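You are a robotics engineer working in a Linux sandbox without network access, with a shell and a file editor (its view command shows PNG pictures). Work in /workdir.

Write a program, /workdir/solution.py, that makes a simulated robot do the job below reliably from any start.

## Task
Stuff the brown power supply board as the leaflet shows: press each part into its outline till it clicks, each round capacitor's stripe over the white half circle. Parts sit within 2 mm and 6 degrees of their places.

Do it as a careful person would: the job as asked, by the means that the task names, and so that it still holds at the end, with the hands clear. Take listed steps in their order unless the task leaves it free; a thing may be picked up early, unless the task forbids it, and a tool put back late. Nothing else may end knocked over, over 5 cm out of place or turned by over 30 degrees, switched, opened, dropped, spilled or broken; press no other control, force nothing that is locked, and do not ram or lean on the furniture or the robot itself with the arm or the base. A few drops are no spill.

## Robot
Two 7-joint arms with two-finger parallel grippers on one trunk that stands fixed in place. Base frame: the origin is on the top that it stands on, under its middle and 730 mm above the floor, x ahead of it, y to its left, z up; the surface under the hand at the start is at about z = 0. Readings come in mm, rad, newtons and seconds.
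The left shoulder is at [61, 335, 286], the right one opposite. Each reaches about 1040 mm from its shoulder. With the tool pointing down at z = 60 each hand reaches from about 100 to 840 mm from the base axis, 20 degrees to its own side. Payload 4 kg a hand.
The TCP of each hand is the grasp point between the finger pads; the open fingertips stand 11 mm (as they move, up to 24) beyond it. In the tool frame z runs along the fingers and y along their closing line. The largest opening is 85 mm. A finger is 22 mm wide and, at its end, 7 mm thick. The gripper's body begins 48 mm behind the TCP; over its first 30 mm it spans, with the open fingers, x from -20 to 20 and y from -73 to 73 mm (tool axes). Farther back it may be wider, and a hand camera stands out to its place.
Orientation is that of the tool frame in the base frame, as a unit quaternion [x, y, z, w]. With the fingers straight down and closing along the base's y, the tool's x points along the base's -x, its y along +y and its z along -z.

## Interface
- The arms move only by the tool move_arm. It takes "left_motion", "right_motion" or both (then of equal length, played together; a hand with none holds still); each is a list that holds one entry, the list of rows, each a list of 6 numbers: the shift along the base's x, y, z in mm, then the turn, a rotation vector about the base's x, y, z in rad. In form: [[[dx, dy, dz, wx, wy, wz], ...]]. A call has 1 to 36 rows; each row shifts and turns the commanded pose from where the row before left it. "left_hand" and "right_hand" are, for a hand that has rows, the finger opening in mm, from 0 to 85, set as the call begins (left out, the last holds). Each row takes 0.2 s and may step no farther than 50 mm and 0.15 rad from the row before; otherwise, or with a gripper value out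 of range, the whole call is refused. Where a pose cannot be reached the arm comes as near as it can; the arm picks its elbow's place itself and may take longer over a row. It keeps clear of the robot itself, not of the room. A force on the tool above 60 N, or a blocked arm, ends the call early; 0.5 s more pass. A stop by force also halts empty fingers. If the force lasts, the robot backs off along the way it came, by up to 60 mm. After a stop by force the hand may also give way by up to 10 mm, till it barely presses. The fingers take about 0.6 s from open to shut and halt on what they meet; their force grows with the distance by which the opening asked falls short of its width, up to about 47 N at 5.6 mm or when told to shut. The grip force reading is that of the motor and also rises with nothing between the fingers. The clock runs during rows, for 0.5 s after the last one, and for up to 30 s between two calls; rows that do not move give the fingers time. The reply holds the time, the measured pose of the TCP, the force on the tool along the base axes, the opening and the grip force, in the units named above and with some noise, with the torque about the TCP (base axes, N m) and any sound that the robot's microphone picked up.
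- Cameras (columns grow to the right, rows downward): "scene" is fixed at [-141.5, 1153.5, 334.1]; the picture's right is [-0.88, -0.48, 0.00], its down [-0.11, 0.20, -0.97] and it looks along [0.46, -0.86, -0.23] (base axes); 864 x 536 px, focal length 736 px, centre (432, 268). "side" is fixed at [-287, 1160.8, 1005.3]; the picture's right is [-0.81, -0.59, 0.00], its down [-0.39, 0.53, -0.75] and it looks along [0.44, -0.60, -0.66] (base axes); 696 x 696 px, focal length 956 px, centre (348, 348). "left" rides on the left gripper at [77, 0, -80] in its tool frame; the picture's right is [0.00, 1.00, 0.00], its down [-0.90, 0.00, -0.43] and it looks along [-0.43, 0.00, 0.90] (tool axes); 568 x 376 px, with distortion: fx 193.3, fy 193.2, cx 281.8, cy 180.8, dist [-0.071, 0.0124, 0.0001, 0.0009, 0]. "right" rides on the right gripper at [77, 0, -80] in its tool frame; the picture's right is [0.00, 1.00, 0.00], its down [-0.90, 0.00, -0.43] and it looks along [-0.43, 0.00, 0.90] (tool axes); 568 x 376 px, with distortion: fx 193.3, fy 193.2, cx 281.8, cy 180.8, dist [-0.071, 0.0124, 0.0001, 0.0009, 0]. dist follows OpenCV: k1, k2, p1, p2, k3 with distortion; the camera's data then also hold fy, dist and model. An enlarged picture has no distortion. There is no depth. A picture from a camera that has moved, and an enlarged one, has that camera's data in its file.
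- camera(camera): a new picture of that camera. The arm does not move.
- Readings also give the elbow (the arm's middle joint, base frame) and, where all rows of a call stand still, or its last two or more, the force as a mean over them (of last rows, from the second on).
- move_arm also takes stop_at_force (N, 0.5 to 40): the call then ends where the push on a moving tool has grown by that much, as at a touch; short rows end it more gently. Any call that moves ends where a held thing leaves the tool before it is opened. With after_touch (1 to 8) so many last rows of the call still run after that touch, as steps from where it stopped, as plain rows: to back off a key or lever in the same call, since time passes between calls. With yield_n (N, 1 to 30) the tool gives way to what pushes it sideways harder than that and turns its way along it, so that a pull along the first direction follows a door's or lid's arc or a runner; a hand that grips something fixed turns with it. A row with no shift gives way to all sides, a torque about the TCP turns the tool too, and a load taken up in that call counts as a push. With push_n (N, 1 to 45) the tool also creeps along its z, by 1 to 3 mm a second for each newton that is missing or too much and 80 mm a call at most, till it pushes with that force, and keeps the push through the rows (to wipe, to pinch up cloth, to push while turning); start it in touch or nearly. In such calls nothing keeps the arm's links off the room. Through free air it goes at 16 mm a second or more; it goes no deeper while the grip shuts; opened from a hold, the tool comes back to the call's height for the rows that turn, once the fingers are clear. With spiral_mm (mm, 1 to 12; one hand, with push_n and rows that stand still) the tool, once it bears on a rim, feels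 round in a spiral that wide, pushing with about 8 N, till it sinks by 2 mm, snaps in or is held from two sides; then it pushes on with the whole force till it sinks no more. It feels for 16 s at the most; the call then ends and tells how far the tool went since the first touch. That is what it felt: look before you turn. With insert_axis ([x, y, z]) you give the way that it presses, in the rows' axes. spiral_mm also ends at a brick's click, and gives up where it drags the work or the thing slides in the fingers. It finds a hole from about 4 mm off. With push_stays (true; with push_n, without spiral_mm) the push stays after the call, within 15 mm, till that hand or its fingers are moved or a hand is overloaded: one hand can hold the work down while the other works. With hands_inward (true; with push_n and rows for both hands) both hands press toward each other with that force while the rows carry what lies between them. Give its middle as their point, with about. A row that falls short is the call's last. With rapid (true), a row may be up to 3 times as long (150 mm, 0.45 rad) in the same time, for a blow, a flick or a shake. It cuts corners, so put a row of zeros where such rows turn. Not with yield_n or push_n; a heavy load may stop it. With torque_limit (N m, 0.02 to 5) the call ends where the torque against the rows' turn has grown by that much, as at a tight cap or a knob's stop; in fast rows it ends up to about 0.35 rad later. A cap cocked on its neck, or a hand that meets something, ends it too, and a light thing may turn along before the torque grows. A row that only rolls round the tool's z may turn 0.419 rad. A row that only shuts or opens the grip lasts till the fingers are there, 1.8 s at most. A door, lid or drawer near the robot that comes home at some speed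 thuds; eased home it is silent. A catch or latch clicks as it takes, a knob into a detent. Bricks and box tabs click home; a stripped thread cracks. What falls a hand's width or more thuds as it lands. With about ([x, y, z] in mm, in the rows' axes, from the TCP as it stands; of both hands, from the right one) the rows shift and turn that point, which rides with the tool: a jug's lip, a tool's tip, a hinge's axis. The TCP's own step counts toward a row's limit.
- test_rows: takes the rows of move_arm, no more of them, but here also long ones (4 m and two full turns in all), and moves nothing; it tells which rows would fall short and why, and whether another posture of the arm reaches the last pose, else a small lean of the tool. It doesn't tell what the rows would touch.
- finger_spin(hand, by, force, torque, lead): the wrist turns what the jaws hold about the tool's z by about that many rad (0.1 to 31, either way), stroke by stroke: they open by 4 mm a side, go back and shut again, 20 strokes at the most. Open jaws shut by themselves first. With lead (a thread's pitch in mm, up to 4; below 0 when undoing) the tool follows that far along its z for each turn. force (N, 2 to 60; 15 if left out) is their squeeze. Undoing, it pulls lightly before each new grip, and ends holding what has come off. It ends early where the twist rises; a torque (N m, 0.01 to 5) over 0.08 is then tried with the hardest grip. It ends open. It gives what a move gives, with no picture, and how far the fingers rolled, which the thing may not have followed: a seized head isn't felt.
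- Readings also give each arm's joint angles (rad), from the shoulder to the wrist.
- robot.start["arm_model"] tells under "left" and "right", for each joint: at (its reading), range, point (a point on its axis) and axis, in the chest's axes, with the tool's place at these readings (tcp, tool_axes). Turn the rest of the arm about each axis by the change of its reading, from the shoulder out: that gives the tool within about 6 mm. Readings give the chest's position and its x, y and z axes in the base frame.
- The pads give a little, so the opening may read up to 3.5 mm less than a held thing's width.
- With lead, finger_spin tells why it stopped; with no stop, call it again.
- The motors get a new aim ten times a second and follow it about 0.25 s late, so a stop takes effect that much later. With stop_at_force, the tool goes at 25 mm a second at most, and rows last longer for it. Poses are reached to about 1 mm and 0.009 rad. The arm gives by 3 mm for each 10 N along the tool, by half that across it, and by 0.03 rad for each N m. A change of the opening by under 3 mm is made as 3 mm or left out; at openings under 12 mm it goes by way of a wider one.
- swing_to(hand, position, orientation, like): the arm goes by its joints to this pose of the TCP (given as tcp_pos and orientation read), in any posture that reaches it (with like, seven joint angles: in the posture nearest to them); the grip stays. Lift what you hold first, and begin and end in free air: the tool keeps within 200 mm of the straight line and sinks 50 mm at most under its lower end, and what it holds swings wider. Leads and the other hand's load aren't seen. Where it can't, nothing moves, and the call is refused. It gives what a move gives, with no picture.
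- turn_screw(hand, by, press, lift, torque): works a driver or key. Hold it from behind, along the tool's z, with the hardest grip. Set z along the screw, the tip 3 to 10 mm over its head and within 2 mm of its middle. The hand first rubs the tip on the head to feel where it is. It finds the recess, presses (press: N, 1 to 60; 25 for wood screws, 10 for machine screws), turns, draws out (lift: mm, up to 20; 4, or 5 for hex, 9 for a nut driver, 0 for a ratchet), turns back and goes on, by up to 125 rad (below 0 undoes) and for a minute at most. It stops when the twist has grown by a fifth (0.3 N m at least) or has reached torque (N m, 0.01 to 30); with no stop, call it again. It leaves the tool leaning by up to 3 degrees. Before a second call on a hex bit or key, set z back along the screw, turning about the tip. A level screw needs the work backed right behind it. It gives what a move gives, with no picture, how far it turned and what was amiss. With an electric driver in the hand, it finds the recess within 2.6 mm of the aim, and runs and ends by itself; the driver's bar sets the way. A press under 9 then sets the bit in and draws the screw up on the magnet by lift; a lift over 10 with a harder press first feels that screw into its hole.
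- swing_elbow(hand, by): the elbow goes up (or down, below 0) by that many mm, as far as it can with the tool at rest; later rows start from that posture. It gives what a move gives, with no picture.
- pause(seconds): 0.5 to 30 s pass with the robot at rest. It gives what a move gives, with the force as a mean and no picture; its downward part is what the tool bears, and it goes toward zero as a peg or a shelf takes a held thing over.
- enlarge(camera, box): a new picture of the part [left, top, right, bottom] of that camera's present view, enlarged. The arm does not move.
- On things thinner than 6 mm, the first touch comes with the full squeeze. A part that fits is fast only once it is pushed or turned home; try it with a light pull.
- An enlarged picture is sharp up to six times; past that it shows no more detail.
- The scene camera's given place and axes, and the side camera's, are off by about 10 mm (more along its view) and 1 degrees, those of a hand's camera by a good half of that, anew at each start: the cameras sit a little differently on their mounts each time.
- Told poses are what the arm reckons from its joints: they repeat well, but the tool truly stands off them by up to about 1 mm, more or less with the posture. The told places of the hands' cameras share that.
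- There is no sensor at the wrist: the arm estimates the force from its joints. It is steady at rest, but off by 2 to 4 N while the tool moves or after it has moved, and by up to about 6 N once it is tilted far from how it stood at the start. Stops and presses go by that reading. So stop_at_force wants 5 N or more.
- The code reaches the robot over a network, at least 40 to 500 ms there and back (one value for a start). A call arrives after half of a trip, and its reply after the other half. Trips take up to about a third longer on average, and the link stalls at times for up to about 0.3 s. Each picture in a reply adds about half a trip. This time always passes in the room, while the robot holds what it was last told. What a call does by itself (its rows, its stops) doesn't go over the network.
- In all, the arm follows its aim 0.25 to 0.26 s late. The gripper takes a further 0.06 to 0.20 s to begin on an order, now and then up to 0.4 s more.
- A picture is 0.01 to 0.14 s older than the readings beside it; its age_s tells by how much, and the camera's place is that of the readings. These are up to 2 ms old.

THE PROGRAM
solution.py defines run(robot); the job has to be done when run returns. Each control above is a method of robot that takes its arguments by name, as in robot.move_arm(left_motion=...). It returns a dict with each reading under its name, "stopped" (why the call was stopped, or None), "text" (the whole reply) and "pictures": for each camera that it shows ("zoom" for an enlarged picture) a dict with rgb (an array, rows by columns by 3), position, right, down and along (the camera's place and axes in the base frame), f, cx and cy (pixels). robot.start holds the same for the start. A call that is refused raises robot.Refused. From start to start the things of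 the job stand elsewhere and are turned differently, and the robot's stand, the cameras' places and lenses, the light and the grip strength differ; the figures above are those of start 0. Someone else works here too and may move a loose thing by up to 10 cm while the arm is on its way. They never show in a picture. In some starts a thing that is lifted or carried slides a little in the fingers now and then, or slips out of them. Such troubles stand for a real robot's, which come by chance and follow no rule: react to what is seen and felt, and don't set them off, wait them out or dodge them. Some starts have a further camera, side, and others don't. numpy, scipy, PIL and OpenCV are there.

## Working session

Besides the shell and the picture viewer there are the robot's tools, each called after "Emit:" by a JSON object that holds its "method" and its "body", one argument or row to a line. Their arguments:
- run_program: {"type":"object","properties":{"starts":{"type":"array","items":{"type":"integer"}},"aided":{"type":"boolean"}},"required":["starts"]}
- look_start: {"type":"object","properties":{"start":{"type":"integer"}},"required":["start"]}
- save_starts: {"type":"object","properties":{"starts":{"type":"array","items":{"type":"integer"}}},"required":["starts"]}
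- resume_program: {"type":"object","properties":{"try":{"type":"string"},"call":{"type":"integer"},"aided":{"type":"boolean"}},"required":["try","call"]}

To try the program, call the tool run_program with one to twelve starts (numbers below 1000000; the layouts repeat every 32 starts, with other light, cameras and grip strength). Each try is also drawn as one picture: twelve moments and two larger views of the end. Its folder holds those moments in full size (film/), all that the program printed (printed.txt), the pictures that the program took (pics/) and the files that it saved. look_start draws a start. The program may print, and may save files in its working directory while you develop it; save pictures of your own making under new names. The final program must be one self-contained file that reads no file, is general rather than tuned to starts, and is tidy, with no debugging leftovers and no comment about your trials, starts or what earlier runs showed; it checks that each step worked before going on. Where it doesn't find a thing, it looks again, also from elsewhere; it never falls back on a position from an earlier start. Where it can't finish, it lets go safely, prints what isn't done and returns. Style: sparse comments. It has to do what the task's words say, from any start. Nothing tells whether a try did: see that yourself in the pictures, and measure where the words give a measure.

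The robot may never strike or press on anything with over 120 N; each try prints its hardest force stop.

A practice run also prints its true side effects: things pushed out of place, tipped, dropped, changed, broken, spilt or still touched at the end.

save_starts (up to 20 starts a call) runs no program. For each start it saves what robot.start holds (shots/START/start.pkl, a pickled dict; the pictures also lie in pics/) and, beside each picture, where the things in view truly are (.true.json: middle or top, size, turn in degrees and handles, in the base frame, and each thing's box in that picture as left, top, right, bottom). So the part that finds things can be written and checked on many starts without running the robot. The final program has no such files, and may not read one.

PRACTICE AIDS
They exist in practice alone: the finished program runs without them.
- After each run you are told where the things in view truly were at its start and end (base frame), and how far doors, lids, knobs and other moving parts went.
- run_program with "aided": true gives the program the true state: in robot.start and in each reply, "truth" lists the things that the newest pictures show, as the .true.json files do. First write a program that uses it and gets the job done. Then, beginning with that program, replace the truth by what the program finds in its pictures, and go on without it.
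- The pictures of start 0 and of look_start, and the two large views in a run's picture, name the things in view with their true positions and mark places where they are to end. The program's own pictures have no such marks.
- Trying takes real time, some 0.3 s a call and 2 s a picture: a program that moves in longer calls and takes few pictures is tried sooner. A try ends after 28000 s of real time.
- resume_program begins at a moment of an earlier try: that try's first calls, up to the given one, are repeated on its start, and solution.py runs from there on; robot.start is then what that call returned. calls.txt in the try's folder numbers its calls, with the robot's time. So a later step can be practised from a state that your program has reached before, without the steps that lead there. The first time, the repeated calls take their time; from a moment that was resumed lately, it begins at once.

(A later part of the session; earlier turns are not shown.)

```bash
cd /workdir && cat src/a*.py src/b*.py src/c*.py
```

```text
"""Stuffs the brown power supply board. Lengths are in mm, poses are 4 x 4 matrices."""
from contextlib import suppress
from itertools import takewhile

import cv2
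import numpy as np
from scipy.optimize import least_squares
from scipy.sparse.csgraph import dijkstra
from scipy.spatial import ConvexHull
from scipy.spatial.transform import Rotation as Rot

X, Y, Z = np.eye(3)
HANDS = ('left', 'right')
OTHER = {'left': 'right', 'right': 'left'}
RANDOM = np.random.default_rng(1)
norm = np.linalg.norm


class Trouble(Exception):
    """A step did not work."""


class Hopeless(Exception):
    """The job cannot go on."""


def rot(v):
    return Rot.from_rotvec(v).as_matrix()


def rotvec(R):
    return Rot.from_matrix(R).as_rotvec()


def frame(R=None, p=(0, 0, 0)):
    R, p = np.eye(3) if R is None else np.asarray(R), np.asarray(p)
    T = np.zeros(np.broadcast_shapes(R.shape[:-2], p.shape[:-1]) + (4, 4))
    T[..., :3, :3], T[..., :3, 3], T[..., 3, 3] = R, p, 1
    return T


def shift(x=0, y=0, z=0):
    return frame(None, [x, y, z])


def turn(axis, degrees):
    return frame(rot(np.multiply.outer(np.radians(degrees), axis)))


def inv(T):
    R = np.swapaxes(T[..., :3, :3], -1, -2)
    return frame(R, -(R @ T[..., :3, 3:])[..., 0])


def apply(T, P):
    at = T[:3, 3] if T.ndim == 2 else T[..., None, :3, 3]
    return np.asarray(P) @ np.swapaxes(T[..., :3, :3], -1, -2) + at


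def unit(v):
    v = np.asarray(v, float)
    return v / np.maximum(norm(v, axis=-1, keepdims=True), 1e-12)


def aimed(z, y, p=(0, 0, 0)):
    z = unit(z)
    x = unit(np.cross(y, z))
    return frame(np.stack([x, np.cross(z, x), z], -1), p)


def nudged(T, v, about=(0, 0, 0)):
    """T shifted by v[:3] and turned by the rotation vector v[3:] about one of its own points."""
    v = np.asarray(v)
    R = rot(v[..., 3:]) @ T[..., :3, :3]
    return frame(R, T[..., :3, 3] + v[..., :3] + (T[..., :3, :3] - R) @ np.asarray(about, float))


def apart(A, B):
    """Distance and angle in degrees between two poses."""
    return norm(A[:3, 3] - B[:3, 3]), np.degrees(norm(rotvec(A[:3, :3] @ B[:3, :3].T)))


def twist_between(A, B):
    """The turn about the upright in degrees that leads from one pose to another."""
    return np.degrees(rotvec(B[:3, :3] @ A[:3, :3].T)[2])


def between(A, B, share):
    step = np.r_[B[:3, 3] - A[:3, 3], rotvec(B[:3, :3] @ A[:3, :3].T)]
    return nudged(A, np.multiply.outer(share, step))


def grid(*axes):
    return np.stack(np.meshgrid(*axes, indexing='ij'), -1).reshape(-1, len(axes))


class Solid:
    """A box given by its ranges in a frame, its edges along z rounded by a radius."""

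    def __init__(self, x, y, z, pose=np.eye(4), radius=0):
        ranges = np.array([(-r, r) if np.isscalar(r) else sorted(r) for r in (x, y, z)], float)
        self.half, self.radius = np.ptp(ranges, axis=1) / 2, radius
        self.pose = pose @ shift(*ranges.mean(1))
        self.back = inv(self.pose)

    def moved(self, T, grow=0):
        return Solid(*(self.half + grow), T @ self.pose, self.radius and self.radius + grow)

    def distance(self, P):
        q = np.abs(apply(self.back, P)) - self.half
        d = outside(q[..., 0] + self.radius, q[..., 1] + self.radius) - self.radius
        return outside(d, q[..., 2])

    def points(self, step):
        P = grid(*[np.linspace(-h, h, int(np.ceil(2 * h / step)) + 1) for h in self.half])
        P = P[(np.abs(P) > self.half - 1e-6).any(1)]
        over = np.maximum(np.abs(P[:, :2]) - self.half[:2] + self.radius, 0)
        P[:, :2] -= np.sign(P[:, :2]) * unit(over) * np.maximum(norm(over, axis=1, keepdims=True) - self.radius, 0)
        return apply(self.pose, P)

    def entry(self, eye, rays):
        """Where rays of about unit length enter the box; infinite if they miss it or the eye is right at it."""
        slabs, near, far = list(zip(self.back, self.half)), -np.inf, np.inf
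        if self.radius:
            across = (self.half[:2].sum() - 2 * self.radius) / 2 ** 0.5 + self.radius
            slabs += [((self.back[0] + side * self.back[1]) / 2 ** 0.5, across) for side in (1, -1)]
        for plane, half in slabs:
            rate = rays @ plane[:3] + 1e-9
            middle, span = -(eye @ plane[:3] + plane[3]) / rate, half / np.abs(rate)
            near, far = np.maximum(near, middle - span), np.minimum(far, middle + span)
        return np.where((near < far) & (near > 25), near, np.inf)


def outside(a, b):
    return np.hypot(np.maximum(a, 0), np.maximum(b, 0)) + np.minimum(np.maximum(a, b), 0)


def clearance(solids, P, most=60):
    flat = P.reshape(-1, 3)
    low, high, gap = flat.min(0, initial=1e4), flat.max(0, initial=-1e4), np.full(len(flat), float(most))
    for solid in solids:
        if solid.distance((low + high) / 2) < norm(high - low) / 2 + most:
            gap = np.minimum(gap, solid.distance(flat))
    return gap.reshape(P.shape[:-1])


class Chain:
    """The kinematics of one arm."""

    def __init__(self, model, chest):
        self.at = np.array(model['at'])
        self.low, self.high = np.array(model['range']).T
        self.point = np.array(model['point']) + chest
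        self.axis = unit(model['axis'])
        axes = Rot.from_matrix(np.array(model['tool_axes']).T).as_matrix()
        self.tcp = frame(axes, np.array(model['tcp']) + chest)
        self.skew = [np.cross(np.eye(3), a) for a in self.axis]
        self.straight, P, A = (a[0] for a in self.forward(np.zeros(7)))
        self.sign, self.shoulder = np.sign(A.sum(1)), np.r_[P[0, :2], P[1, 2]]
        self.links = np.diff([P[1, 2], P[3, 2], P[5, 2], self.straight[2, 3]])

    def forward(self, Q):
        Q = np.atleast_2d(Q) - self.at
        R, t = np.tile(np.eye(3), (len(Q), 1, 1)), np.zeros((len(Q), 3))
        sin, cos = np.sin(Q)[..., None, None], np.cos(Q)[..., None, None]
        points, axes = [], []
        for j, K in enumerate(self.skew):
            points.append(R @ self.point[j] + t)
            axes.append(R @ self.axis[j])
            R = R @ (np.eye(3) + sin[:, j] * K + (1 - cos[:, j]) * (K @ K))
            t = points[-1] - R @ self.point[j]
        return frame(R, t) @ self.tcp, np.stack(points, 1), np.stack(axes, 1)

    def solve(self, goals, seeds, margin=0.08, rounds=30):
        goals = np.reshape(goals, (-1, 4, 4))
        low, high = self.low + margin, self.high - margin
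        Q = np.clip(np.broadcast_to(seeds, (len(goals), 7)), low, high)
        for _ in range(rounds):
            T, P, A = self.forward(Q)
            angle = rotvec(goals[:, :3, :3] @ T[:, :3, :3].transpose(0, 2, 1))
            error = np.hstack([(goals[:, :3, 3] - T[:, :3, 3]) / 300, angle])
            if np.abs(error).max() < 1e-4:
                break
            J = np.concatenate([np.cross(A, T[:, None, :3, 3] - P) / 300, A], 2)
            for _ in range(2):
                step = (J @ np.linalg.solve(J.transpose(0, 2, 1) @ J + 2e-3 * np.eye(6), error[..., None]))[..., 0]
                J = J * ~(((Q <= low) & (step < 0)) | ((Q >= high) & (step > 0)))[..., None]
            Q = np.clip(Q + step / np.maximum(1, 2 * np.abs(step).max(1, keepdims=True)), low, high)
        return Q, np.abs(error).max(1) < 2e-3

    def guesses(self, goals, swivels):
        """Rough postures for each goal, for each swivel of the elbow and both ways of bending the wrist."""
        upper, fore, hand = self.links
        reach = goals[:, :3, 3] - hand * goals[:, :3, 2] - self.shoulder
        bend = np.arccos(np.clip(((reach ** 2).sum(1) - upper ** 2 - fore ** 2) / (2 * upper * fore), -1, 1))
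        lean = np.arctan2(np.hypot(*reach.T[:2]), reach[:, 2]) - np.arctan2(fore * np.sin(bend), upper + fore * np.cos(bend))
        heading = np.arctan2(reach[:, 1], reach[:, 0])
        found = []
        for swivel in swivels:
            R = rot(unit(reach) * swivel) @ rot(np.outer(heading, Z)) @ rot(np.outer(lean, Y))
            one, two = euler(R)
            first = np.where(np.abs(one[:, 2:]) < np.pi / 2, one, two)
            R = (R @ rot(np.outer(bend, Y))).transpose(0, 2, 1) @ goals[:, :3, :3] @ self.straight[:3, :3].T
            found += [np.c_[first, bend, last] * self.sign for last in euler(R)]
        return np.stack(found, 1)


def euler(R):
    """Both sets of z, y, z angles of rotations."""
    a = np.stack([np.arctan2(R[:, 1, 2], R[:, 0, 2]), np.arccos(np.clip(R[:, 2, 2], -1, 1)),
                  np.arctan2(R[:, 2, 1], -R[:, 2, 0])], 1)
    return a, (a * [1, -1, 1] + [2 * np.pi, np.pi, 2 * np.pi]) % (2 * np.pi) - np.pi


# Pictures

class View:
    """A picture with the lens and the pose of its camera; slack is how far that may be off."""
    slack = 0.5

    def __init__(self, rgb, f, centre, pose, distortion=None):
        self.rgb, self.f, self.centre, self.pose = rgb, f, np.array(centre), pose
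        self.k = (0, 0) if distortion is None else distortion[:2]

    def pixels(self, P):
        P = apply(inv(self.pose), P)
        xy = P[..., :2] / np.maximum(P[..., 2:], 1e-3)
        if self.k[0]:
            r2 = np.minimum((xy ** 2).sum(-1, keepdims=True), 6)
            xy = xy * (1 + self.k[0] * r2 + self.k[1] * r2 ** 2)
        return xy * self.f + self.centre

    def flat(self, plane, xs, ys):
        """The picture as it lies on a plane, rows along the plane's x, and which of it was seen."""
        uv = self.pixels(apply(plane, grid(xs, ys, [0]))).reshape(len(xs), len(ys), 2).astype('f4')
        seen = ((uv > 1) & (uv < np.array(self.rgb.shape[1::-1]) - 2)).all(2)
        return cv2.remap(self.rgb, uv, None, cv2.INTER_CUBIC), seen


# The parts. Each stands on the origin of its own frame as it does on the board, pins down, stripe toward -y.

PIN, STRIPE = 4.0, 38
# Per colour: hue in degrees and its tolerance, range of saturation, range of brightness.
COLOURS = {
    'red': (4, 7, 0.5, 2.5, 20, 255), 'yellow': (52, 6, 0.55, 3, 40, 255), 'blue': (225, 19, 0.35, 2.5, 25, 255),
    'green': (142, 14, 0.25, 2, 20, 255), 'teal': (181, 12, 0.28, 2, 25, 255), 'copper': (27, 8, 0.6, 2.5, 0, 120),
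    'brown': (22, 9, 0.25, 0.8, 10, 100), 'cream': (51, 12, 0.14, 0.33, 55, 255), 'white': (0, 999, 0, 0.13, 85, 255),
    'dark': (0, 999, 0, 0.16, 0, 75), 'metal': (0, 999, 0, 0.12, 45, 255), 'pink': (350, 14, 0.17, 0.5, 60, 255),
    'ivory': (48, 16, 0.12, 0.38, 55, 255), 'chalk': (0, 999, 0, 0.15, 85, 255), 'mirror': (15, 28, 0, 0.8, 45, 255),
    'any': (0, 999, 0, 9, 0, 255)}
# In the shade of the fingers, pale and glossy things take on the tint of what is around.
SHADED = {**COLOURS, 'ivory': (45, 45, 0.05, 0.7, 30, 255), 'chalk': (0, 999, 0, 0.4, 35, 255), 'metal': (0, 999, 0, 0.3, 30, 255),
          'dark': (15, 28, 0, 0.55, 0, 80), 'white': (0, 999, 0, 0.25, 75, 255), 'mirror': (15, 35, 0, 1.1, 25, 255),
          'green': (125, 45, 0.08, 2, 10, 255), 'cream': (45, 25, 0.1, 0.6, 50, 255), 'copper': (24, 12, 0.35, 2.5, 0, 170),
          'teal': (178, 22, 0.14, 2, 15, 255), 'brown': (18, 18, 0.15, 1.1, 10, 110)}
NAMES = list(COLOURS)
CUBE = frame(Rot.create_group('O').as_matrix().round())


def spans(*ranges):
    return [(-r, r) if np.isscalar(r) else r for r in ranges]


def thinned(points, weights, count):
    return points[np.searchsorted(np.cumsum(weights), (np.arange(count) + 0.5) * weights.sum() / count)]


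def box(x, y, z, radius=0):
    corners = grid(*[(low + radius, high - radius) for low, high in spans(x, y, z)])
    if not radius:
        return corners
    ball = unit(grid(*[(0, 1, 2)] * 3)[1:])
    ball = np.unique(ball.round(6), axis=0)
    return np.vstack([c + radius * ball * s for c, s in zip(corners, grid(*[(-1, 1)] * 3))])


def lathe(profile, angles=np.arange(0, 360, 15), at=(0, 0)):
    a = np.radians(angles)
    return np.vstack([np.c_[at[0] + r * np.sin(a), at[1] - r * np.cos(a), np.full(len(a), z)] for r, z in profile])


def bevelled(x, y, z, bevel):
    return np.vstack([box(x, y, (z[0], z[1] - bevel)), box(x - bevel, y, z)])


class Piece:
    """A convex piece of one colour, with points on its faces and along its edges."""

    def __init__(self, colour, corners, weight=1.0):
        self.colour, self.corners = NAMES.index(colour), corners
        hull = ConvexHull(corners)
        self.planes = np.unique(hull.equations.round(4) + 0.0, axis=0)
        normals, triangles = hull.equations[:, :3], corners[hull.simplices]
        area = norm(np.cross(*(triangles[:, 1:] - triangles[:, :1]).transpose(1, 0, 2)), axis=1) / 2
        count = int(np.clip(area.sum() / 3, 12, 500))
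        picks = np.searchsorted(np.cumsum(area), (np.arange(count) + 0.5) * area.sum() / count)
        P = (triangles[picks] * RANDOM.dirichlet([1, 1, 1], count)[..., None]).sum(1)
        self.faces = np.c_[P, normals[picks], np.tile([area.sum() / count, self.colour], (count, 1))]
        i, k = np.nonzero(hull.neighbors > np.arange(len(area))[:, None])
        j = hull.neighbors[i, k]
        i, j, k = (v[(normals[i] * normals[j]).sum(1) < 0.9999] for v in (i, j, k))
        a, b = triangles[i, (k + 1) % 3], triangles[i, (k + 2) % 3]
        length = norm(b - a, axis=1)
        counts = np.where(length > 0.3, np.ceil(length / max(1.3 / weight, length.max() / 40)), 0).astype(int)
        e = np.repeat(np.arange(len(a)), counts)
        share = np.concatenate([(np.arange(n) + 0.5) / n for n in counts])
        self.edges = np.c_[a[e] + share[:, None] * (b - a)[e], unit(b - a)[e], normals[i][e], normals[j][e],
                           weight * length[e] / counts[e], np.full(len(e), self.colour)]

    def depth(self, P):
        return -(P @ self.planes[:, :3].T + self.planes[:, 3]).max(-1)

    def span(self, P, way, skin=0):
        """Where lines through some points enter and leave the piece."""
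        room, rate = -(P @ self.planes[:, :3].T + self.planes[:, 3] + skin), self.planes[:, :3] @ way + 1e-7
        return (room[:, rate < 0] / rate[rate < 0]).max(1), (room[:, rate > 0] / rate[rate > 0]).min(1)

    def hides(self, P, toward):
        enter, leave = self.span(P, toward, 0.12)
        return leave > np.maximum(enter, 0.05)


class Shape:
    """A rigid thing made of convex pieces."""

    def __init__(self, pieces):
        self.pieces, self.aspects, self.sketches = [Piece(*p) for p in pieces], {}, {}
        faces, edges = (np.vstack([getattr(p, key) for p in self.pieces]) for key in ('faces', 'edges'))
        buried = [np.max([p.depth(P[:, :3]) for p in self.pieces], 0) > 0.1 for P in (faces, edges)]
        self.faces, edges = faces[~buried[0]], edges[~buried[1]]
        angle = np.radians(np.arange(15, 360, 30))[:, None, None]
        ring = edges[:, :3] + 0.25 * (np.cos(angle) * edges[:, 6:9] + np.sin(angle) * np.cross(edges[:, 3:6], edges[:, 6:9]))
        filled = np.any([(p.depth(ring) > 0) & (edges[:, 13] == p.colour) for p in self.pieces], 0).sum(0)
        sharp = (edges[:, 6:9] * edges[:, 9:12]).sum(1) < 0.75
        self.edges = edges[~(sharp & (filled == 6)) & (filled < 11)]
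        corners = np.vstack([p.corners for p in self.pieces])
        self.hull = corners[ConvexHull(corners).vertices]
< truncated lines 338-433 >
...    return norm(a - b if self.keyed else np.minimum(abs(a - b), abs(a - b[::-1])), axis=1).max() > 2.5

    def rested(self, T, place):
        """A pose turned like T with the middle over a place and the lowest point on it."""
        return shift(*(place - np.r_[apply(T, self.middle)[:2], apply(T, self.hull)[:, 2].min()])) @ T


def make_kinds():
    return {
        'relay': Kind('blue relay', 0.58, [(-7, 0), (6, 6), (6, -6)], [('blue', box(9.38, 7.88, (0.1, 15.9)))]),
        'long': Kind('long cream header', 0.72, [(12, 0), (-12, 0)], header('ivory', 15)),
        'short': Kind('short white header', 0.6, [(4, 0), (-4, 0)], header('chalk', 7)),
        'red': Kind('red dipped capacitor', 0.66, [(8.75, 0), (-8.75, 0)], [('red', box(11.4, 5.7, (0.2, 19.5), 3.8))]),
        'yellow': Kind('yellow block capacitor', 0.65, [(11.25, 0), (-11.25, 0)], [('yellow', box(13, 6, (0, 20)))]),
        'green': Kind('green round capacitor', 0.51, [(0, 3.75), (0, -3.75)], can('green', 'cream', 8, 26)),
        'black': Kind('black round capacitor', 0.58, [(0, 2.5), (0, -2.5)], can('dark', 'white', 6.25, 20)),
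        'choke': Kind('copper line choke', 0.55, grid((6.5, -6.5), (5, -5)), choke()),
        'large': Kind('large yellow transformer', 0.38, [(7, 13), (-7, 13), (12, -13), (-12, -13)],
                      transformer('yellow', (15, 16, (0, 2.5)), (17.7, 5.5, (4.2, 30)), 4, (11.5, 14, (5, 22.3)),
                                  (12, 14.5, (22.3, 22.9)), (-11, 4), 1, 1.5)),
        'teal': Kind('small teal transformer', 0.46, [(0, 7.5), (7, -7.5), (-7, -7.5)],
                     transformer('teal', (9, 10, (0, 3)), (10.5, 3.75, (4.2, 20)), 2.6, (7, 8.5, (4.5, 14)),
                                 (7.3, 9, (14, 14.6)), (-7.5, 2.5), 0.7, 2.5)),
        'brown': Kind('big brown round capacitor', 0.46, [(0, 5), (0, -5)], can('brown', 'white', 12.5, 40)),
        'sink': Kind('finned heat sink', 0.7, [(17, 0), (-17, 0), (0, -4)], heat_sink())}


KINDS = make_kinds()
# The leaflet's steps in their order: kind and place on the board.
SLOTS = [('relay', -104, 6), ('long', 97, -60), ('short', -108, 58),
         ('red', -102, -52), ('red', -18, -52), ('yellow', -72, 58), ('yellow', -66, 6),
         ('green', 68, 18), ('green', 103, 18), ('green', 103, -18), ('black', 68, -18), ('black', 55, -56),
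         ('choke', -31, 56), ('choke', -26, 6), ('large', 23, 3), ('teal', 20, -52),
         ('brown', -60, -50), ('sink', 23, 58), ('sink', 86, 58)]
HOLES = np.array([(x + a, y + b, 0) for key, x, y in SLOTS for a, b in KINDS[key].pins])
NEEDED = {key: sum(slot[0] == key for slot in SLOTS) for key in KINDS}
for _k, _v in KINDS.items(): _v.label = _k


# Fitting shapes to pictures

def hues(rgb, white):
    r, g, b = np.log(rgb / white + 8, dtype='f4').transpose(2, 0, 1)
    u, v = r - (g + b) / 2, 0.866 * (g - b)
    return np.degrees(np.arctan2(v, u)), np.hypot(u, v), rgb.mean(2, dtype='f4')


def cast_of(views):
    """A camera's colour cast. The most common tint is the table's, so what lies near that is grey."""
    pixels = np.vstack([cv2.blur(v.rgb, (5, 5))[::8, ::8].reshape(-1, 3) for v in views]) + 1.0
    brightness = pixels.mean(1)
    pixels = pixels[(brightness >= np.percentile(brightness, 70) / 2) & (brightness < 235)]
    tints = (pixels / pixels.mean(1, keepdims=True))[::len(pixels) // 1200 + 1]
    votes = (norm(tints[:, None] - tints, axis=2) < 0.04).sum(1) / (0.5 + np.ptp(tints, axis=1))
    grey = np.median(pixels[hues(pixels[None], tints[votes.argmax()])[1][0] < 0.2], 0)
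    return grey / grey.mean()


def likeness(colour, hue, saturation, brightness):
    mean, spread, low, high, dim, bright = colour
    miss = (np.maximum(np.abs((hue - mean + 180) % 360 - 180) - spread, 0) / 10) ** 2
    if not low:
        miss = np.minimum(miss, (np.maximum(saturation - 0.25, 0) / 0.04) ** 2)
    miss += (np.maximum(np.maximum(low - saturation, saturation - high), 0) / (0.04 + 0.2 * low)) ** 2
    miss += (np.maximum(np.maximum(dim - brightness, brightness - bright), 0) / 22) ** 2
    return np.exp(-miss)


def sample(image, uv, nearest=False):
    flat = uv.reshape(-1, uv.shape[-2], 2).astype('f4')
    out = cv2.remap(image, flat, None, cv2.INTER_NEAREST if nearest else cv2.INTER_LINEAR)
    return out.reshape(uv.shape[:-1] + image.shape[2:])


class Chip(View):
    """A cut-out of a picture, aimed at a point, at a given number of pixels per mm there."""

    def __init__(self, view, target, reach, scale, solids=(), palette=COLOURS):
        eye = view.pose[:3, 3]
        far = norm(target - eye)
        self.scale = min(scale, 1.3 * view.f / far)
        half = int(reach * self.scale)
        super().__init__(None, self.scale * far, (half, half), aimed(target - eye, view.pose[:3, 1], eye))
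        self.told, self.slack, self.palette = self.pose, view.slack, palette
        steps = np.arange(-half, half + 1) / self.f
        rays = grid(steps, steps, [1])[:, [1, 0, 2]].reshape(len(steps), -1, 3) @ self.pose[:3, :3].T
        uv = view.pixels(eye + rays).astype('f4')
        blur = 0.4 * view.f / self.f
        rgb = view.rgb.astype('f4')
        self.rgb = cv2.remap(cv2.GaussianBlur(rgb, (0, 0), blur) if blur > 0.45 else rgb, uv, None, cv2.INTER_LINEAR,
                             borderMode=cv2.BORDER_REPLICATE)
        few = np.linspace(0, 2 * half, 90).round().astype(int)
        depth, sight, rays = np.full((90, 90), 1e4), np.linspace(eye, target, 12), rays[few][:, few]
        for solid in view.solids + list(solids):
            if solid.distance(sight).min() < 1.5 * reach:
                depth = np.minimum(depth, solid.entry(eye, rays))
        self.depth = cv2.erode(cv2.resize(depth.astype('f4'), uv.shape[:2], interpolation=cv2.INTER_NEAREST_EXACT), np.ones((5, 5)))
        self.depth[((uv < 3) | (uv > np.array(view.rgb.shape[1::-1]) - 4)).any(2)] = 0
        self.hues = hues(cv2.GaussianBlur(self.rgb, (0, 0), 0.8), view.white)
        self.colours, self.known = np.zeros((len(NAMES),) + self.depth.shape, 'f4'), set()
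        log = cv2.GaussianBlur(np.log(self.rgb + 20), (0, 0), 0.7)
        gx, gy = (cv2.Sobel(log, -1, a, b, scale=1 / 8) for a, b in ((1, 0), (0, 1)))
        xx, yy, xy = ((a * b).mean(2) for a, b in ((gx, gx), (gy, gy), (gx, gy)))
        self.faint = max(0.018 ** 2, 6 * np.median((xx + yy)[self.depth > 0]) if self.depth.any() else 0)
        self.tensor = np.dstack([xx + yy, xx - yy, 2 * xy])

    def colour(self, index, uv):
        for i in set(np.unique(index)) - self.known:
            self.colours[i] = likeness(self.palette[NAMES[i]], *self.hues)
            self.known.add(i)
        uv = np.clip(uv + 0.5, 0, len(self.depth) - 1).astype(int)
        return self.colours[index, uv[..., 1], uv[..., 0]]

    def shows(self, P, uv):
        return sample(self.depth, uv, nearest=True) > (P - self.pose[:3, 3]) @ self.pose[:3, 2] - 2

    def aspect(self, shape, T, fineness):
        return shape.aspect((self.pose[:3, 3] - apply(T, shape.middle)) @ T[:3, :3], fineness)

    def contours(self, shape, T, sigma):
        """Looks for edges across the shape's own: their points, pixel normals, weights, evidence and offsets in mm."""
        edges = self.aspect(shape, T, 9 if sigma < 0.6 else 4)[1]
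        edges = edges[::1 + len(edges) // (500 if sigma < 0.6 else 160)]
        P = apply(T, edges[:, :3])
        uv, ahead, out = self.pixels(np.array([P, P + edges[:, 3:6] @ T[:3, :3].T, P + edges[:, 6:9] @ T[:3, :3].T]))
        n = unit((ahead - uv)[:, ::-1] * [1, -1])
        n *= np.where(((out - uv) * n).sum(1, keepdims=True) < 0, -1, 1)
        sigma = max(sigma, 0.8 / self.scale)
        steps = np.arange(-int(2.5 * sigma * self.scale + 1.5), int(2.5 * sigma * self.scale + 1.5) + 1)
        line = uv[:, None] + steps[:, None] * n[:, None]
        total, a, b = np.moveaxis(sample(self.tensor, line), 2, 0)
        across = np.sqrt(np.maximum(total + a * (n[:, :1] ** 2 - n[:, 1:] ** 2) + b * 2 * n[:, :1] * n[:, 1:], 0) / 2)
        strength = np.maximum(4 * across ** 2 - 3 * total, 0) / (total + self.faint)
        before, at, after = across[:, :-2], across[:, 1:-1], across[:, 2:]
        offset = (steps[1:-1] + vertex(before, at, after)) / self.scale
        inside = self.colour(edges[:, 10:].astype(int), line[:, 1:-1] - max(1.5, 0.5 * self.scale) * n[:, None])
        evidence = ((at >= before) & (at > after)) * strength[:, 1:-1] * (0.35 + 0.65 * inside)
        evidence *= np.exp(-offset ** 2 / (2 * sigma ** 2))
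        offset = (evidence ** 2 * offset).sum(1) / ((evidence ** 2).sum(1) + 1e-9)
        return P, n, edges[:, 9] / edges[:, 9].sum(), self.shows(P, uv), evidence.max(1), offset


def vertex(before, at, after):
    return np.clip(0.5 * (after - before) / np.maximum(2 * at - before - after, 1e-9), -1, 1)


def sweep(shape, chips, poses, shifts, blur):
    """Scores each pose under each shift roughly. Gives each pose with its best shift, and the score."""
    total = np.zeros((len(poses), len(shifts)))
    for chip in chips:
        chip.pose, size = chip.told, len(chip.depth)
        chip.colour(np.array([p.colour for p in shape.pieces]), np.zeros(2))
        lines = cv2.GaussianBlur(chip.tensor[..., 1:] / (chip.tensor[..., :1] + 2 * chip.faint), (0, 0), blur * chip.scale)
        lines = np.ascontiguousarray(np.moveaxis(lines, 2, 0)) * 2 * blur
        middle = apply(poses[0], shape.middle)
        moves = np.round(chip.pixels(middle + shifts) - chip.pixels(middle)).astype('i4')[:, None]
        for first in range(0, len(poses), 100):
            some = poses[first:first + 100]
            faces, edges = shape.sketch((chip.pose[:3, 3] - middle) @ some[:, :3, :3])
            P, n = apply(some, np.hstack([faces[..., :3], edges[..., :3]])), faces.shape[1]
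            uv = chip.pixels(P)
            a, b = unit(chip.pixels(apply(some, edges[..., :3] + edges[..., 3:6])) - uv[:, n:]).astype('f4').transpose(2, 0, 1)
            at = (np.round(uv) @ [1, size]).astype('i4')[:, None] + moves[..., 0] + size * moves[..., 1]
            shown = chip.depth.take(at, mode='clip') > ((P - chip.pose[:3, 3]) @ chip.pose[:3, 2] - 5).astype('f4')[:, None]
            colour = chip.colours.take(at[..., :n] + faces[:, None, :, 4].astype('i4') * size ** 2, mode='clip')
            cos, sin = (image.take(at[..., n:], mode='clip') * shown[..., n:] for image in lines)
            edge = cos @ (b * b - a * a)[..., None] - sin @ (2 * a * b)[..., None]
            total[first:first + 100] += ((colour - 0.5) * shown[..., :n]).mean(2) + edge[..., 0] / edges.shape[1]
    return frame(None, shifts[total.argmax(1)]) @ poses, total.max(1)


def distinct(shape, poses, scores, count, gap):
    """The best poses whose corners lie some way from those of any better one."""
    corners = apply(poses, shape.middle + shape.reach * np.eye(3))
    free, chosen = np.ones(len(poses), bool), []
    while free.any() and len(chosen) < count:
        chosen.append(np.argmax(np.where(free, scores, -np.inf)))
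        free &= norm(corners - corners[chosen[-1]], axis=2).max(1) > gap
    return poses[chosen]


def refine(shape, chips, T, sigmas, anchor=None, play=np.full(6, 50.0), axes=np.eye(3)):
    """Draws a pose to the edges in the pictures, and each camera by its slack.
    Play is how far it is expected to lie from an anchor, along and about some axes, in mm and degrees."""
    anchor, scale, count = T if anchor is None else anchor, np.r_[1, 1, 1, np.radians([5, 5, 5])], len(chips)
    spread = np.r_[play / np.r_[1, 1, 1, 5, 5, 5], np.repeat([c.slack for c in chips], 3)]
    for chip in chips:
        chip.pose = chip.told
    for sigma in sigmas:
        middle = apply(T, shape.middle)
        away = np.array([middle - apply(anchor, shape.middle), rotvec(T[:3, :3] @ anchor[:3, :3].T)]) @ axes
        away = np.r_[away.ravel() / scale, np.ravel([c.pose[:3, 3] - c.told[:3, 3] for c in chips])]
        stiffness = 0.005 * max(1, sigma / 0.3) ** 2 / spread ** 2
        H, g = np.diag(stiffness + 0.002 * sigma), -stiffness * away
        for i, chip in enumerate(chips):
            P, n, weight, shown, evidence, offset = chip.contours(shape, T, sigma)
            rays = unit(P - chip.pose[:3, 3])
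            n = n @ chip.pose[:3, :2].T
            n -= rays * (n * rays).sum(1, keepdims=True)
            J = np.c_[np.c_[n @ axes, np.cross(P - middle, n) @ axes] * scale, np.kron(np.arange(count) == i, -n)]
            weight = weight * shown * evidence
            H, g = H + (J.T * weight) @ J, g + J.T @ (weight * offset)
        step = np.linalg.solve(H, g)
        T = nudged(T, ((step[:6] * scale).reshape(2, 3) @ axes.T).ravel(), shape.middle)
        for chip, by in zip(chips, step[6:].reshape(-1, 3)):
            chip.pose = shift(*by) @ chip.pose
    return T


def judge(shape, chips, T, sigma=0.3):
    """How well edges and colours agree with a pose; about 1 for a right one in plain view."""
    rows = []
    for chip in chips:
        _, _, length, shown, evidence, _ = chip.contours(shape, T, sigma)
        faces = chip.aspect(shape, T, 9)[0]
        P = apply(T, faces[:, :3])
        uv = chip.pixels(P)
        area = faces[:, 3] / faces[:, 3].sum() * chip.shows(P, uv)
        rows.append([length * shown @ evidence, length @ shown, area @ chip.colour(faces[:, 4].astype(int), uv), area.sum()])
    edge, length, colour, area = np.mean(rows, 0)
    return (edge - 0.2 * length + 0.5 * (colour - 0.6 * area)) / shape.usual / max(length, 0.6) ** 0.7


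def read_top(chips, kind, T):
    """Turns a round capacitor's pose onto the cross of its vent, if a picture shows that.
    Also tells how plainly the stripe's ends show on the rim, up to about 1."""
    r, top = kind.high[0], T @ shift(z=kind.high[2])
    chip = min(chips, key=lambda c: c.pose[:3, 2] @ T[:3, 2])
    if chip.pose[:3, 2] @ T[:3, 2] > -0.35:
        return T, 0
    image = np.log(cv2.GaussianBlur(chip.rgb[..., 0], (0, 0), 0.7) + 8)

    def shade(tries, P):
        return sample(image, chip.pixels(apply(top @ frame(None, tries * [1, 1, 0]) @ turn(Z, tries[:, 2]), P)))

    cross = apply(turn(Z, [0, 90, 180, 270]), grid(np.linspace(0.14, 0.48, 4) * r, [-0.65, 0, 0.65], [0])).reshape(-1, 3)
    tries = grid(np.linspace(-1, 1, 9), np.linspace(-1, 1, 9), np.arange(-45, 45, 4))
    for step in (0.5, 0.2, 0.08, 0):
        lines = shade(tries, cross).reshape(len(tries), 4, -1, 3)
        arms = (np.minimum(lines[..., 0], lines[..., 2]) - lines[..., 1]).mean(2)
        best, depth = tries[arms.sum(1).argmax()], np.sort(arms[arms.sum(1).argmax()])[1]
        tries = best + step * grid(*[range(-2, 3)] * 3) * [0.25, 0.25, 4]
    if depth < 0.1:
        return T, 0
    rim = lathe([(share * r, -0.15) for share in (0.77, 0.82, 0.87)], grid([-STRIPE, STRIPE], [-9, -6, 6, 9]).sum(1))
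    ends = np.minimum(np.diff(shade(best[None], rim).reshape(3, 2, 2, 2).mean((0, 3)))[:, 0] * [1, -1], 0.5)
    return T @ turn(Z, best[2]), max(ends.min() + ends.mean(), 0)
```

```bash
cd /workdir && sed -n 98,200p src/c_parts.py
```

```text
        self.edges = edges[~(sharp & (filled == 6)) & (filled < 11)]
        corners = np.vstack([p.corners for p in self.pieces])
        self.hull = corners[ConvexHull(corners).vertices]
        self.middle = (corners.min(0) * [1, 1, 0] + corners.max(0)) / 2
        self.reach = norm(self.hull - self.middle, axis=1).max()

    def aspect(self, toward, fineness):
        """What shows from a direction: face points (place, area, colour) and edge points (place, way, outward, length, colour)."""
        key = tuple(np.round(unit(toward) * fineness))
        if key not in self.aspects:
            if len(self.aspects) > 150:
                self.aspects.clear()
            d, faces, edges = unit(key), self.faces, self.edges
            faces = faces[faces[:, 3:6] @ d > 0.15]
            one, two = edges[:, 6:9] @ d, edges[:, 9:12] @ d
            rim, sharp = one * two <= 0, (edges[:, 6:9] * edges[:, 9:12]).sum(1) < 0.75
            length = edges[:, 12] * norm(np.cross(edges[:, 3:6], d), axis=1) * np.where(rim, 1, 0.5)
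            edges = np.c_[edges[:, :6], edges[:, 6:9] + edges[:, 9:12], length, edges[:, 13]]
            edges = edges[(rim | sharp) & (np.maximum(one, two) > 0) & (np.abs(edges[:, 3:6] @ d) < 0.9)]
            faces = np.c_[faces[:, :3], faces[:, 6] * (faces[:, 3:6] @ d), faces[:, 7]]
            P = np.vstack([faces[:, :3], edges[:, :3]])
            shown = ~np.any([p.hides(P, d) for p in self.pieces], 0)
            self.aspects[key] = faces[shown[:len(faces)]].astype('f4'), edges[shown[len(faces):]].astype('f4')
        return self.aspects[key]

    def sketch(self, towards):
        """A few evenly spread points of the aspects from many directions."""
        keys, index = np.unique(np.round(unit(towards) * 3), axis=0, return_inverse=True)
        for key in set(map(tuple, keys)) - set(self.sketches):
            faces, edges = self.aspect(key, 3)
            self.sketches[key] = thinned(faces, faces[:, 3], 30), thinned(edges, edges[:, 9], 50)
        return (np.array([self.sketches[tuple(key)][i] for key in keys])[index] for i in (0, 1))


def header(colour, x):
    return [(colour, box(x, 5, (0, 2.2))), (colour, box(x - 0.5, 4.5, (2.2, 2.8)), 0.01), (colour, box(x, 5, (2.8, 12))),
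            ('any', box(x - 0.9, 4.1, (12, 12.15)), 0.5)]


def can(colour, stripe, r, height):
    lip, disc, vent, top = r + 0.15, 0.72 * r, 0.58 * r, (height + 0.25, height + 0.3)
    band = [(lip, 0.7), (lip, height - 0.7), (lip - 0.7, height + 0.1), (disc, height + 0.1)]
    return [(colour, lathe([(r - 0.7, 0), (r, 0.7), (r, height - 0.7), (r - 0.7, height)])),
            (stripe, lathe(band, np.linspace(-1, 1, 5) * (STRIPE + 18 / r))), ('metal', lathe([(disc, height), (disc, top[0])]), 0.6),
            ('any', box(vent, 0.25, top), 1.2), ('any', box(0.25, vent, top), 1.2)]


def transformer(tape, base, core, band, coil, flange, label, bevel, radius):
    top = core[2][1]
    return [('dark', box(*base)), ('dark', bevelled(core[0] - 0.15, core[1], (core[2][0], top - 0.15), bevel)),
            (tape, bevelled(core[0], band, core[2], bevel)), (tape, box(*coil, radius)), ('dark', box(*flange)),
            ('white', box(label, band, (top, top + 0.15)))]


def choke():
    def drum(r, x0, x1):
        return lathe([(r, x0), (r, x1)])[:, [2, 1, 0]] + 12 * Z
    return [('dark', box(11, 9, (0, 2.5))), ('dark', box(12.5, 3, (19.5, 23.5))),
            ('dark', box((9.4, 12.5), 3, (2.5, 19.5))), ('dark', box((-12.5, -9.4), 3, (2.5, 19.5))),
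            ('copper', drum(8.6, -8.3, 8.3)), ('dark', drum(9, -0.6, 0.6)),
            ('dark', drum(9, 8.3, 9.4)), ('dark', drum(9, -9.4, -8.3))]


def heat_sink():
    fins = [('mirror', box((a, a + 1.4), (2, 9), (0, 32)), 0.5) for a in np.linspace(-20, 18.6, 8)]
    screw = ('any', box(3, (-6, -1.5), (15, 21)), 0.01)
    return [('mirror', box(20, (-1.5, 2), (0, 32))), ('dark', box(5, (-6, -1.5), (3, 15))), screw] + fins


class Kind(Shape):
    """A kind of part, with the score of a usual right fit, the block that it fills and the ways that it can rest."""

    def __init__(self, name, usual, pins, pieces):
        weight = 1.6 + len(pieces) / 4
        legs = [('any', lathe([(0.5, 0), (0.5, 0.8 - PIN), (0.2, -PIN)], np.arange(0, 360, 30), p), weight) for p in pins]
        super().__init__(pieces + legs)
        self.name, self.usual, self.pins, self.round = name, usual, np.array(pins, float), 'round' in name
        body = np.vstack([p[1] for p in pieces])
        self.low, self.high = body.min(0), body.max(0)
        self.size = self.high - self.low
        self.block = Solid(*zip(self.low, self.high), radius=self.size[0] / 2 * self.round)
        self.solids = [self.block, Solid(*zip(self.pins.min(0) - 0.5, self.pins.max(0) + 0.5), (-PIN, 0))]
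        self.keyed = self.round or sorted(map(tuple, self.pins)) != sorted(map(tuple, -self.pins))
        if self.round:
            rolls = [90, -90, 0, 180, 45, -45, 135, -135]
        else:
            rolls = [0, 180, 90, -90] if self.keyed else [0, 90]
        rests = np.array([turn(X, 90) @ turn(Z, r) for r in rolls] + [turn(X, 180)] + [np.eye(4)] * (len(pins) > 2))
        self.rests = np.array([self.rested(T, (0, 0, 0)) for T in rests])
        # Poses that look much the same.
        twins = [T for T in CUBE if np.abs(np.abs(T[:3, :3]) @ self.size / self.size - 1).max() < 0.25]
        if self.round:
            twins = [T @ turn(Z, a) for T in (np.eye(4), turn(X, 180)) for a in range(0, 360, 30)]
        self.twins = shift(*self.middle) @ np.array(twins) @ shift(*-self.middle)

    def differ(self, A, B):
        """Whether two poses differ in more than what the part's symmetry allows."""
        a, b = (apply(T, np.c_[self.pins, np.zeros(len(self.pins))]) for T in (A, B))
        return norm(a - b if self.keyed else np.minimum(abs(a - b), abs(a - b[::-1])), axis=1).max() > 2.5

    def rested(self, T, place):
        """A pose turned like T with the middle over a place and the lowest point on it."""
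        return shift(*(place - np.r_[apply(T, self.middle)[:2], apply(T, self.hull)[:, 2].min()])) @ T
```

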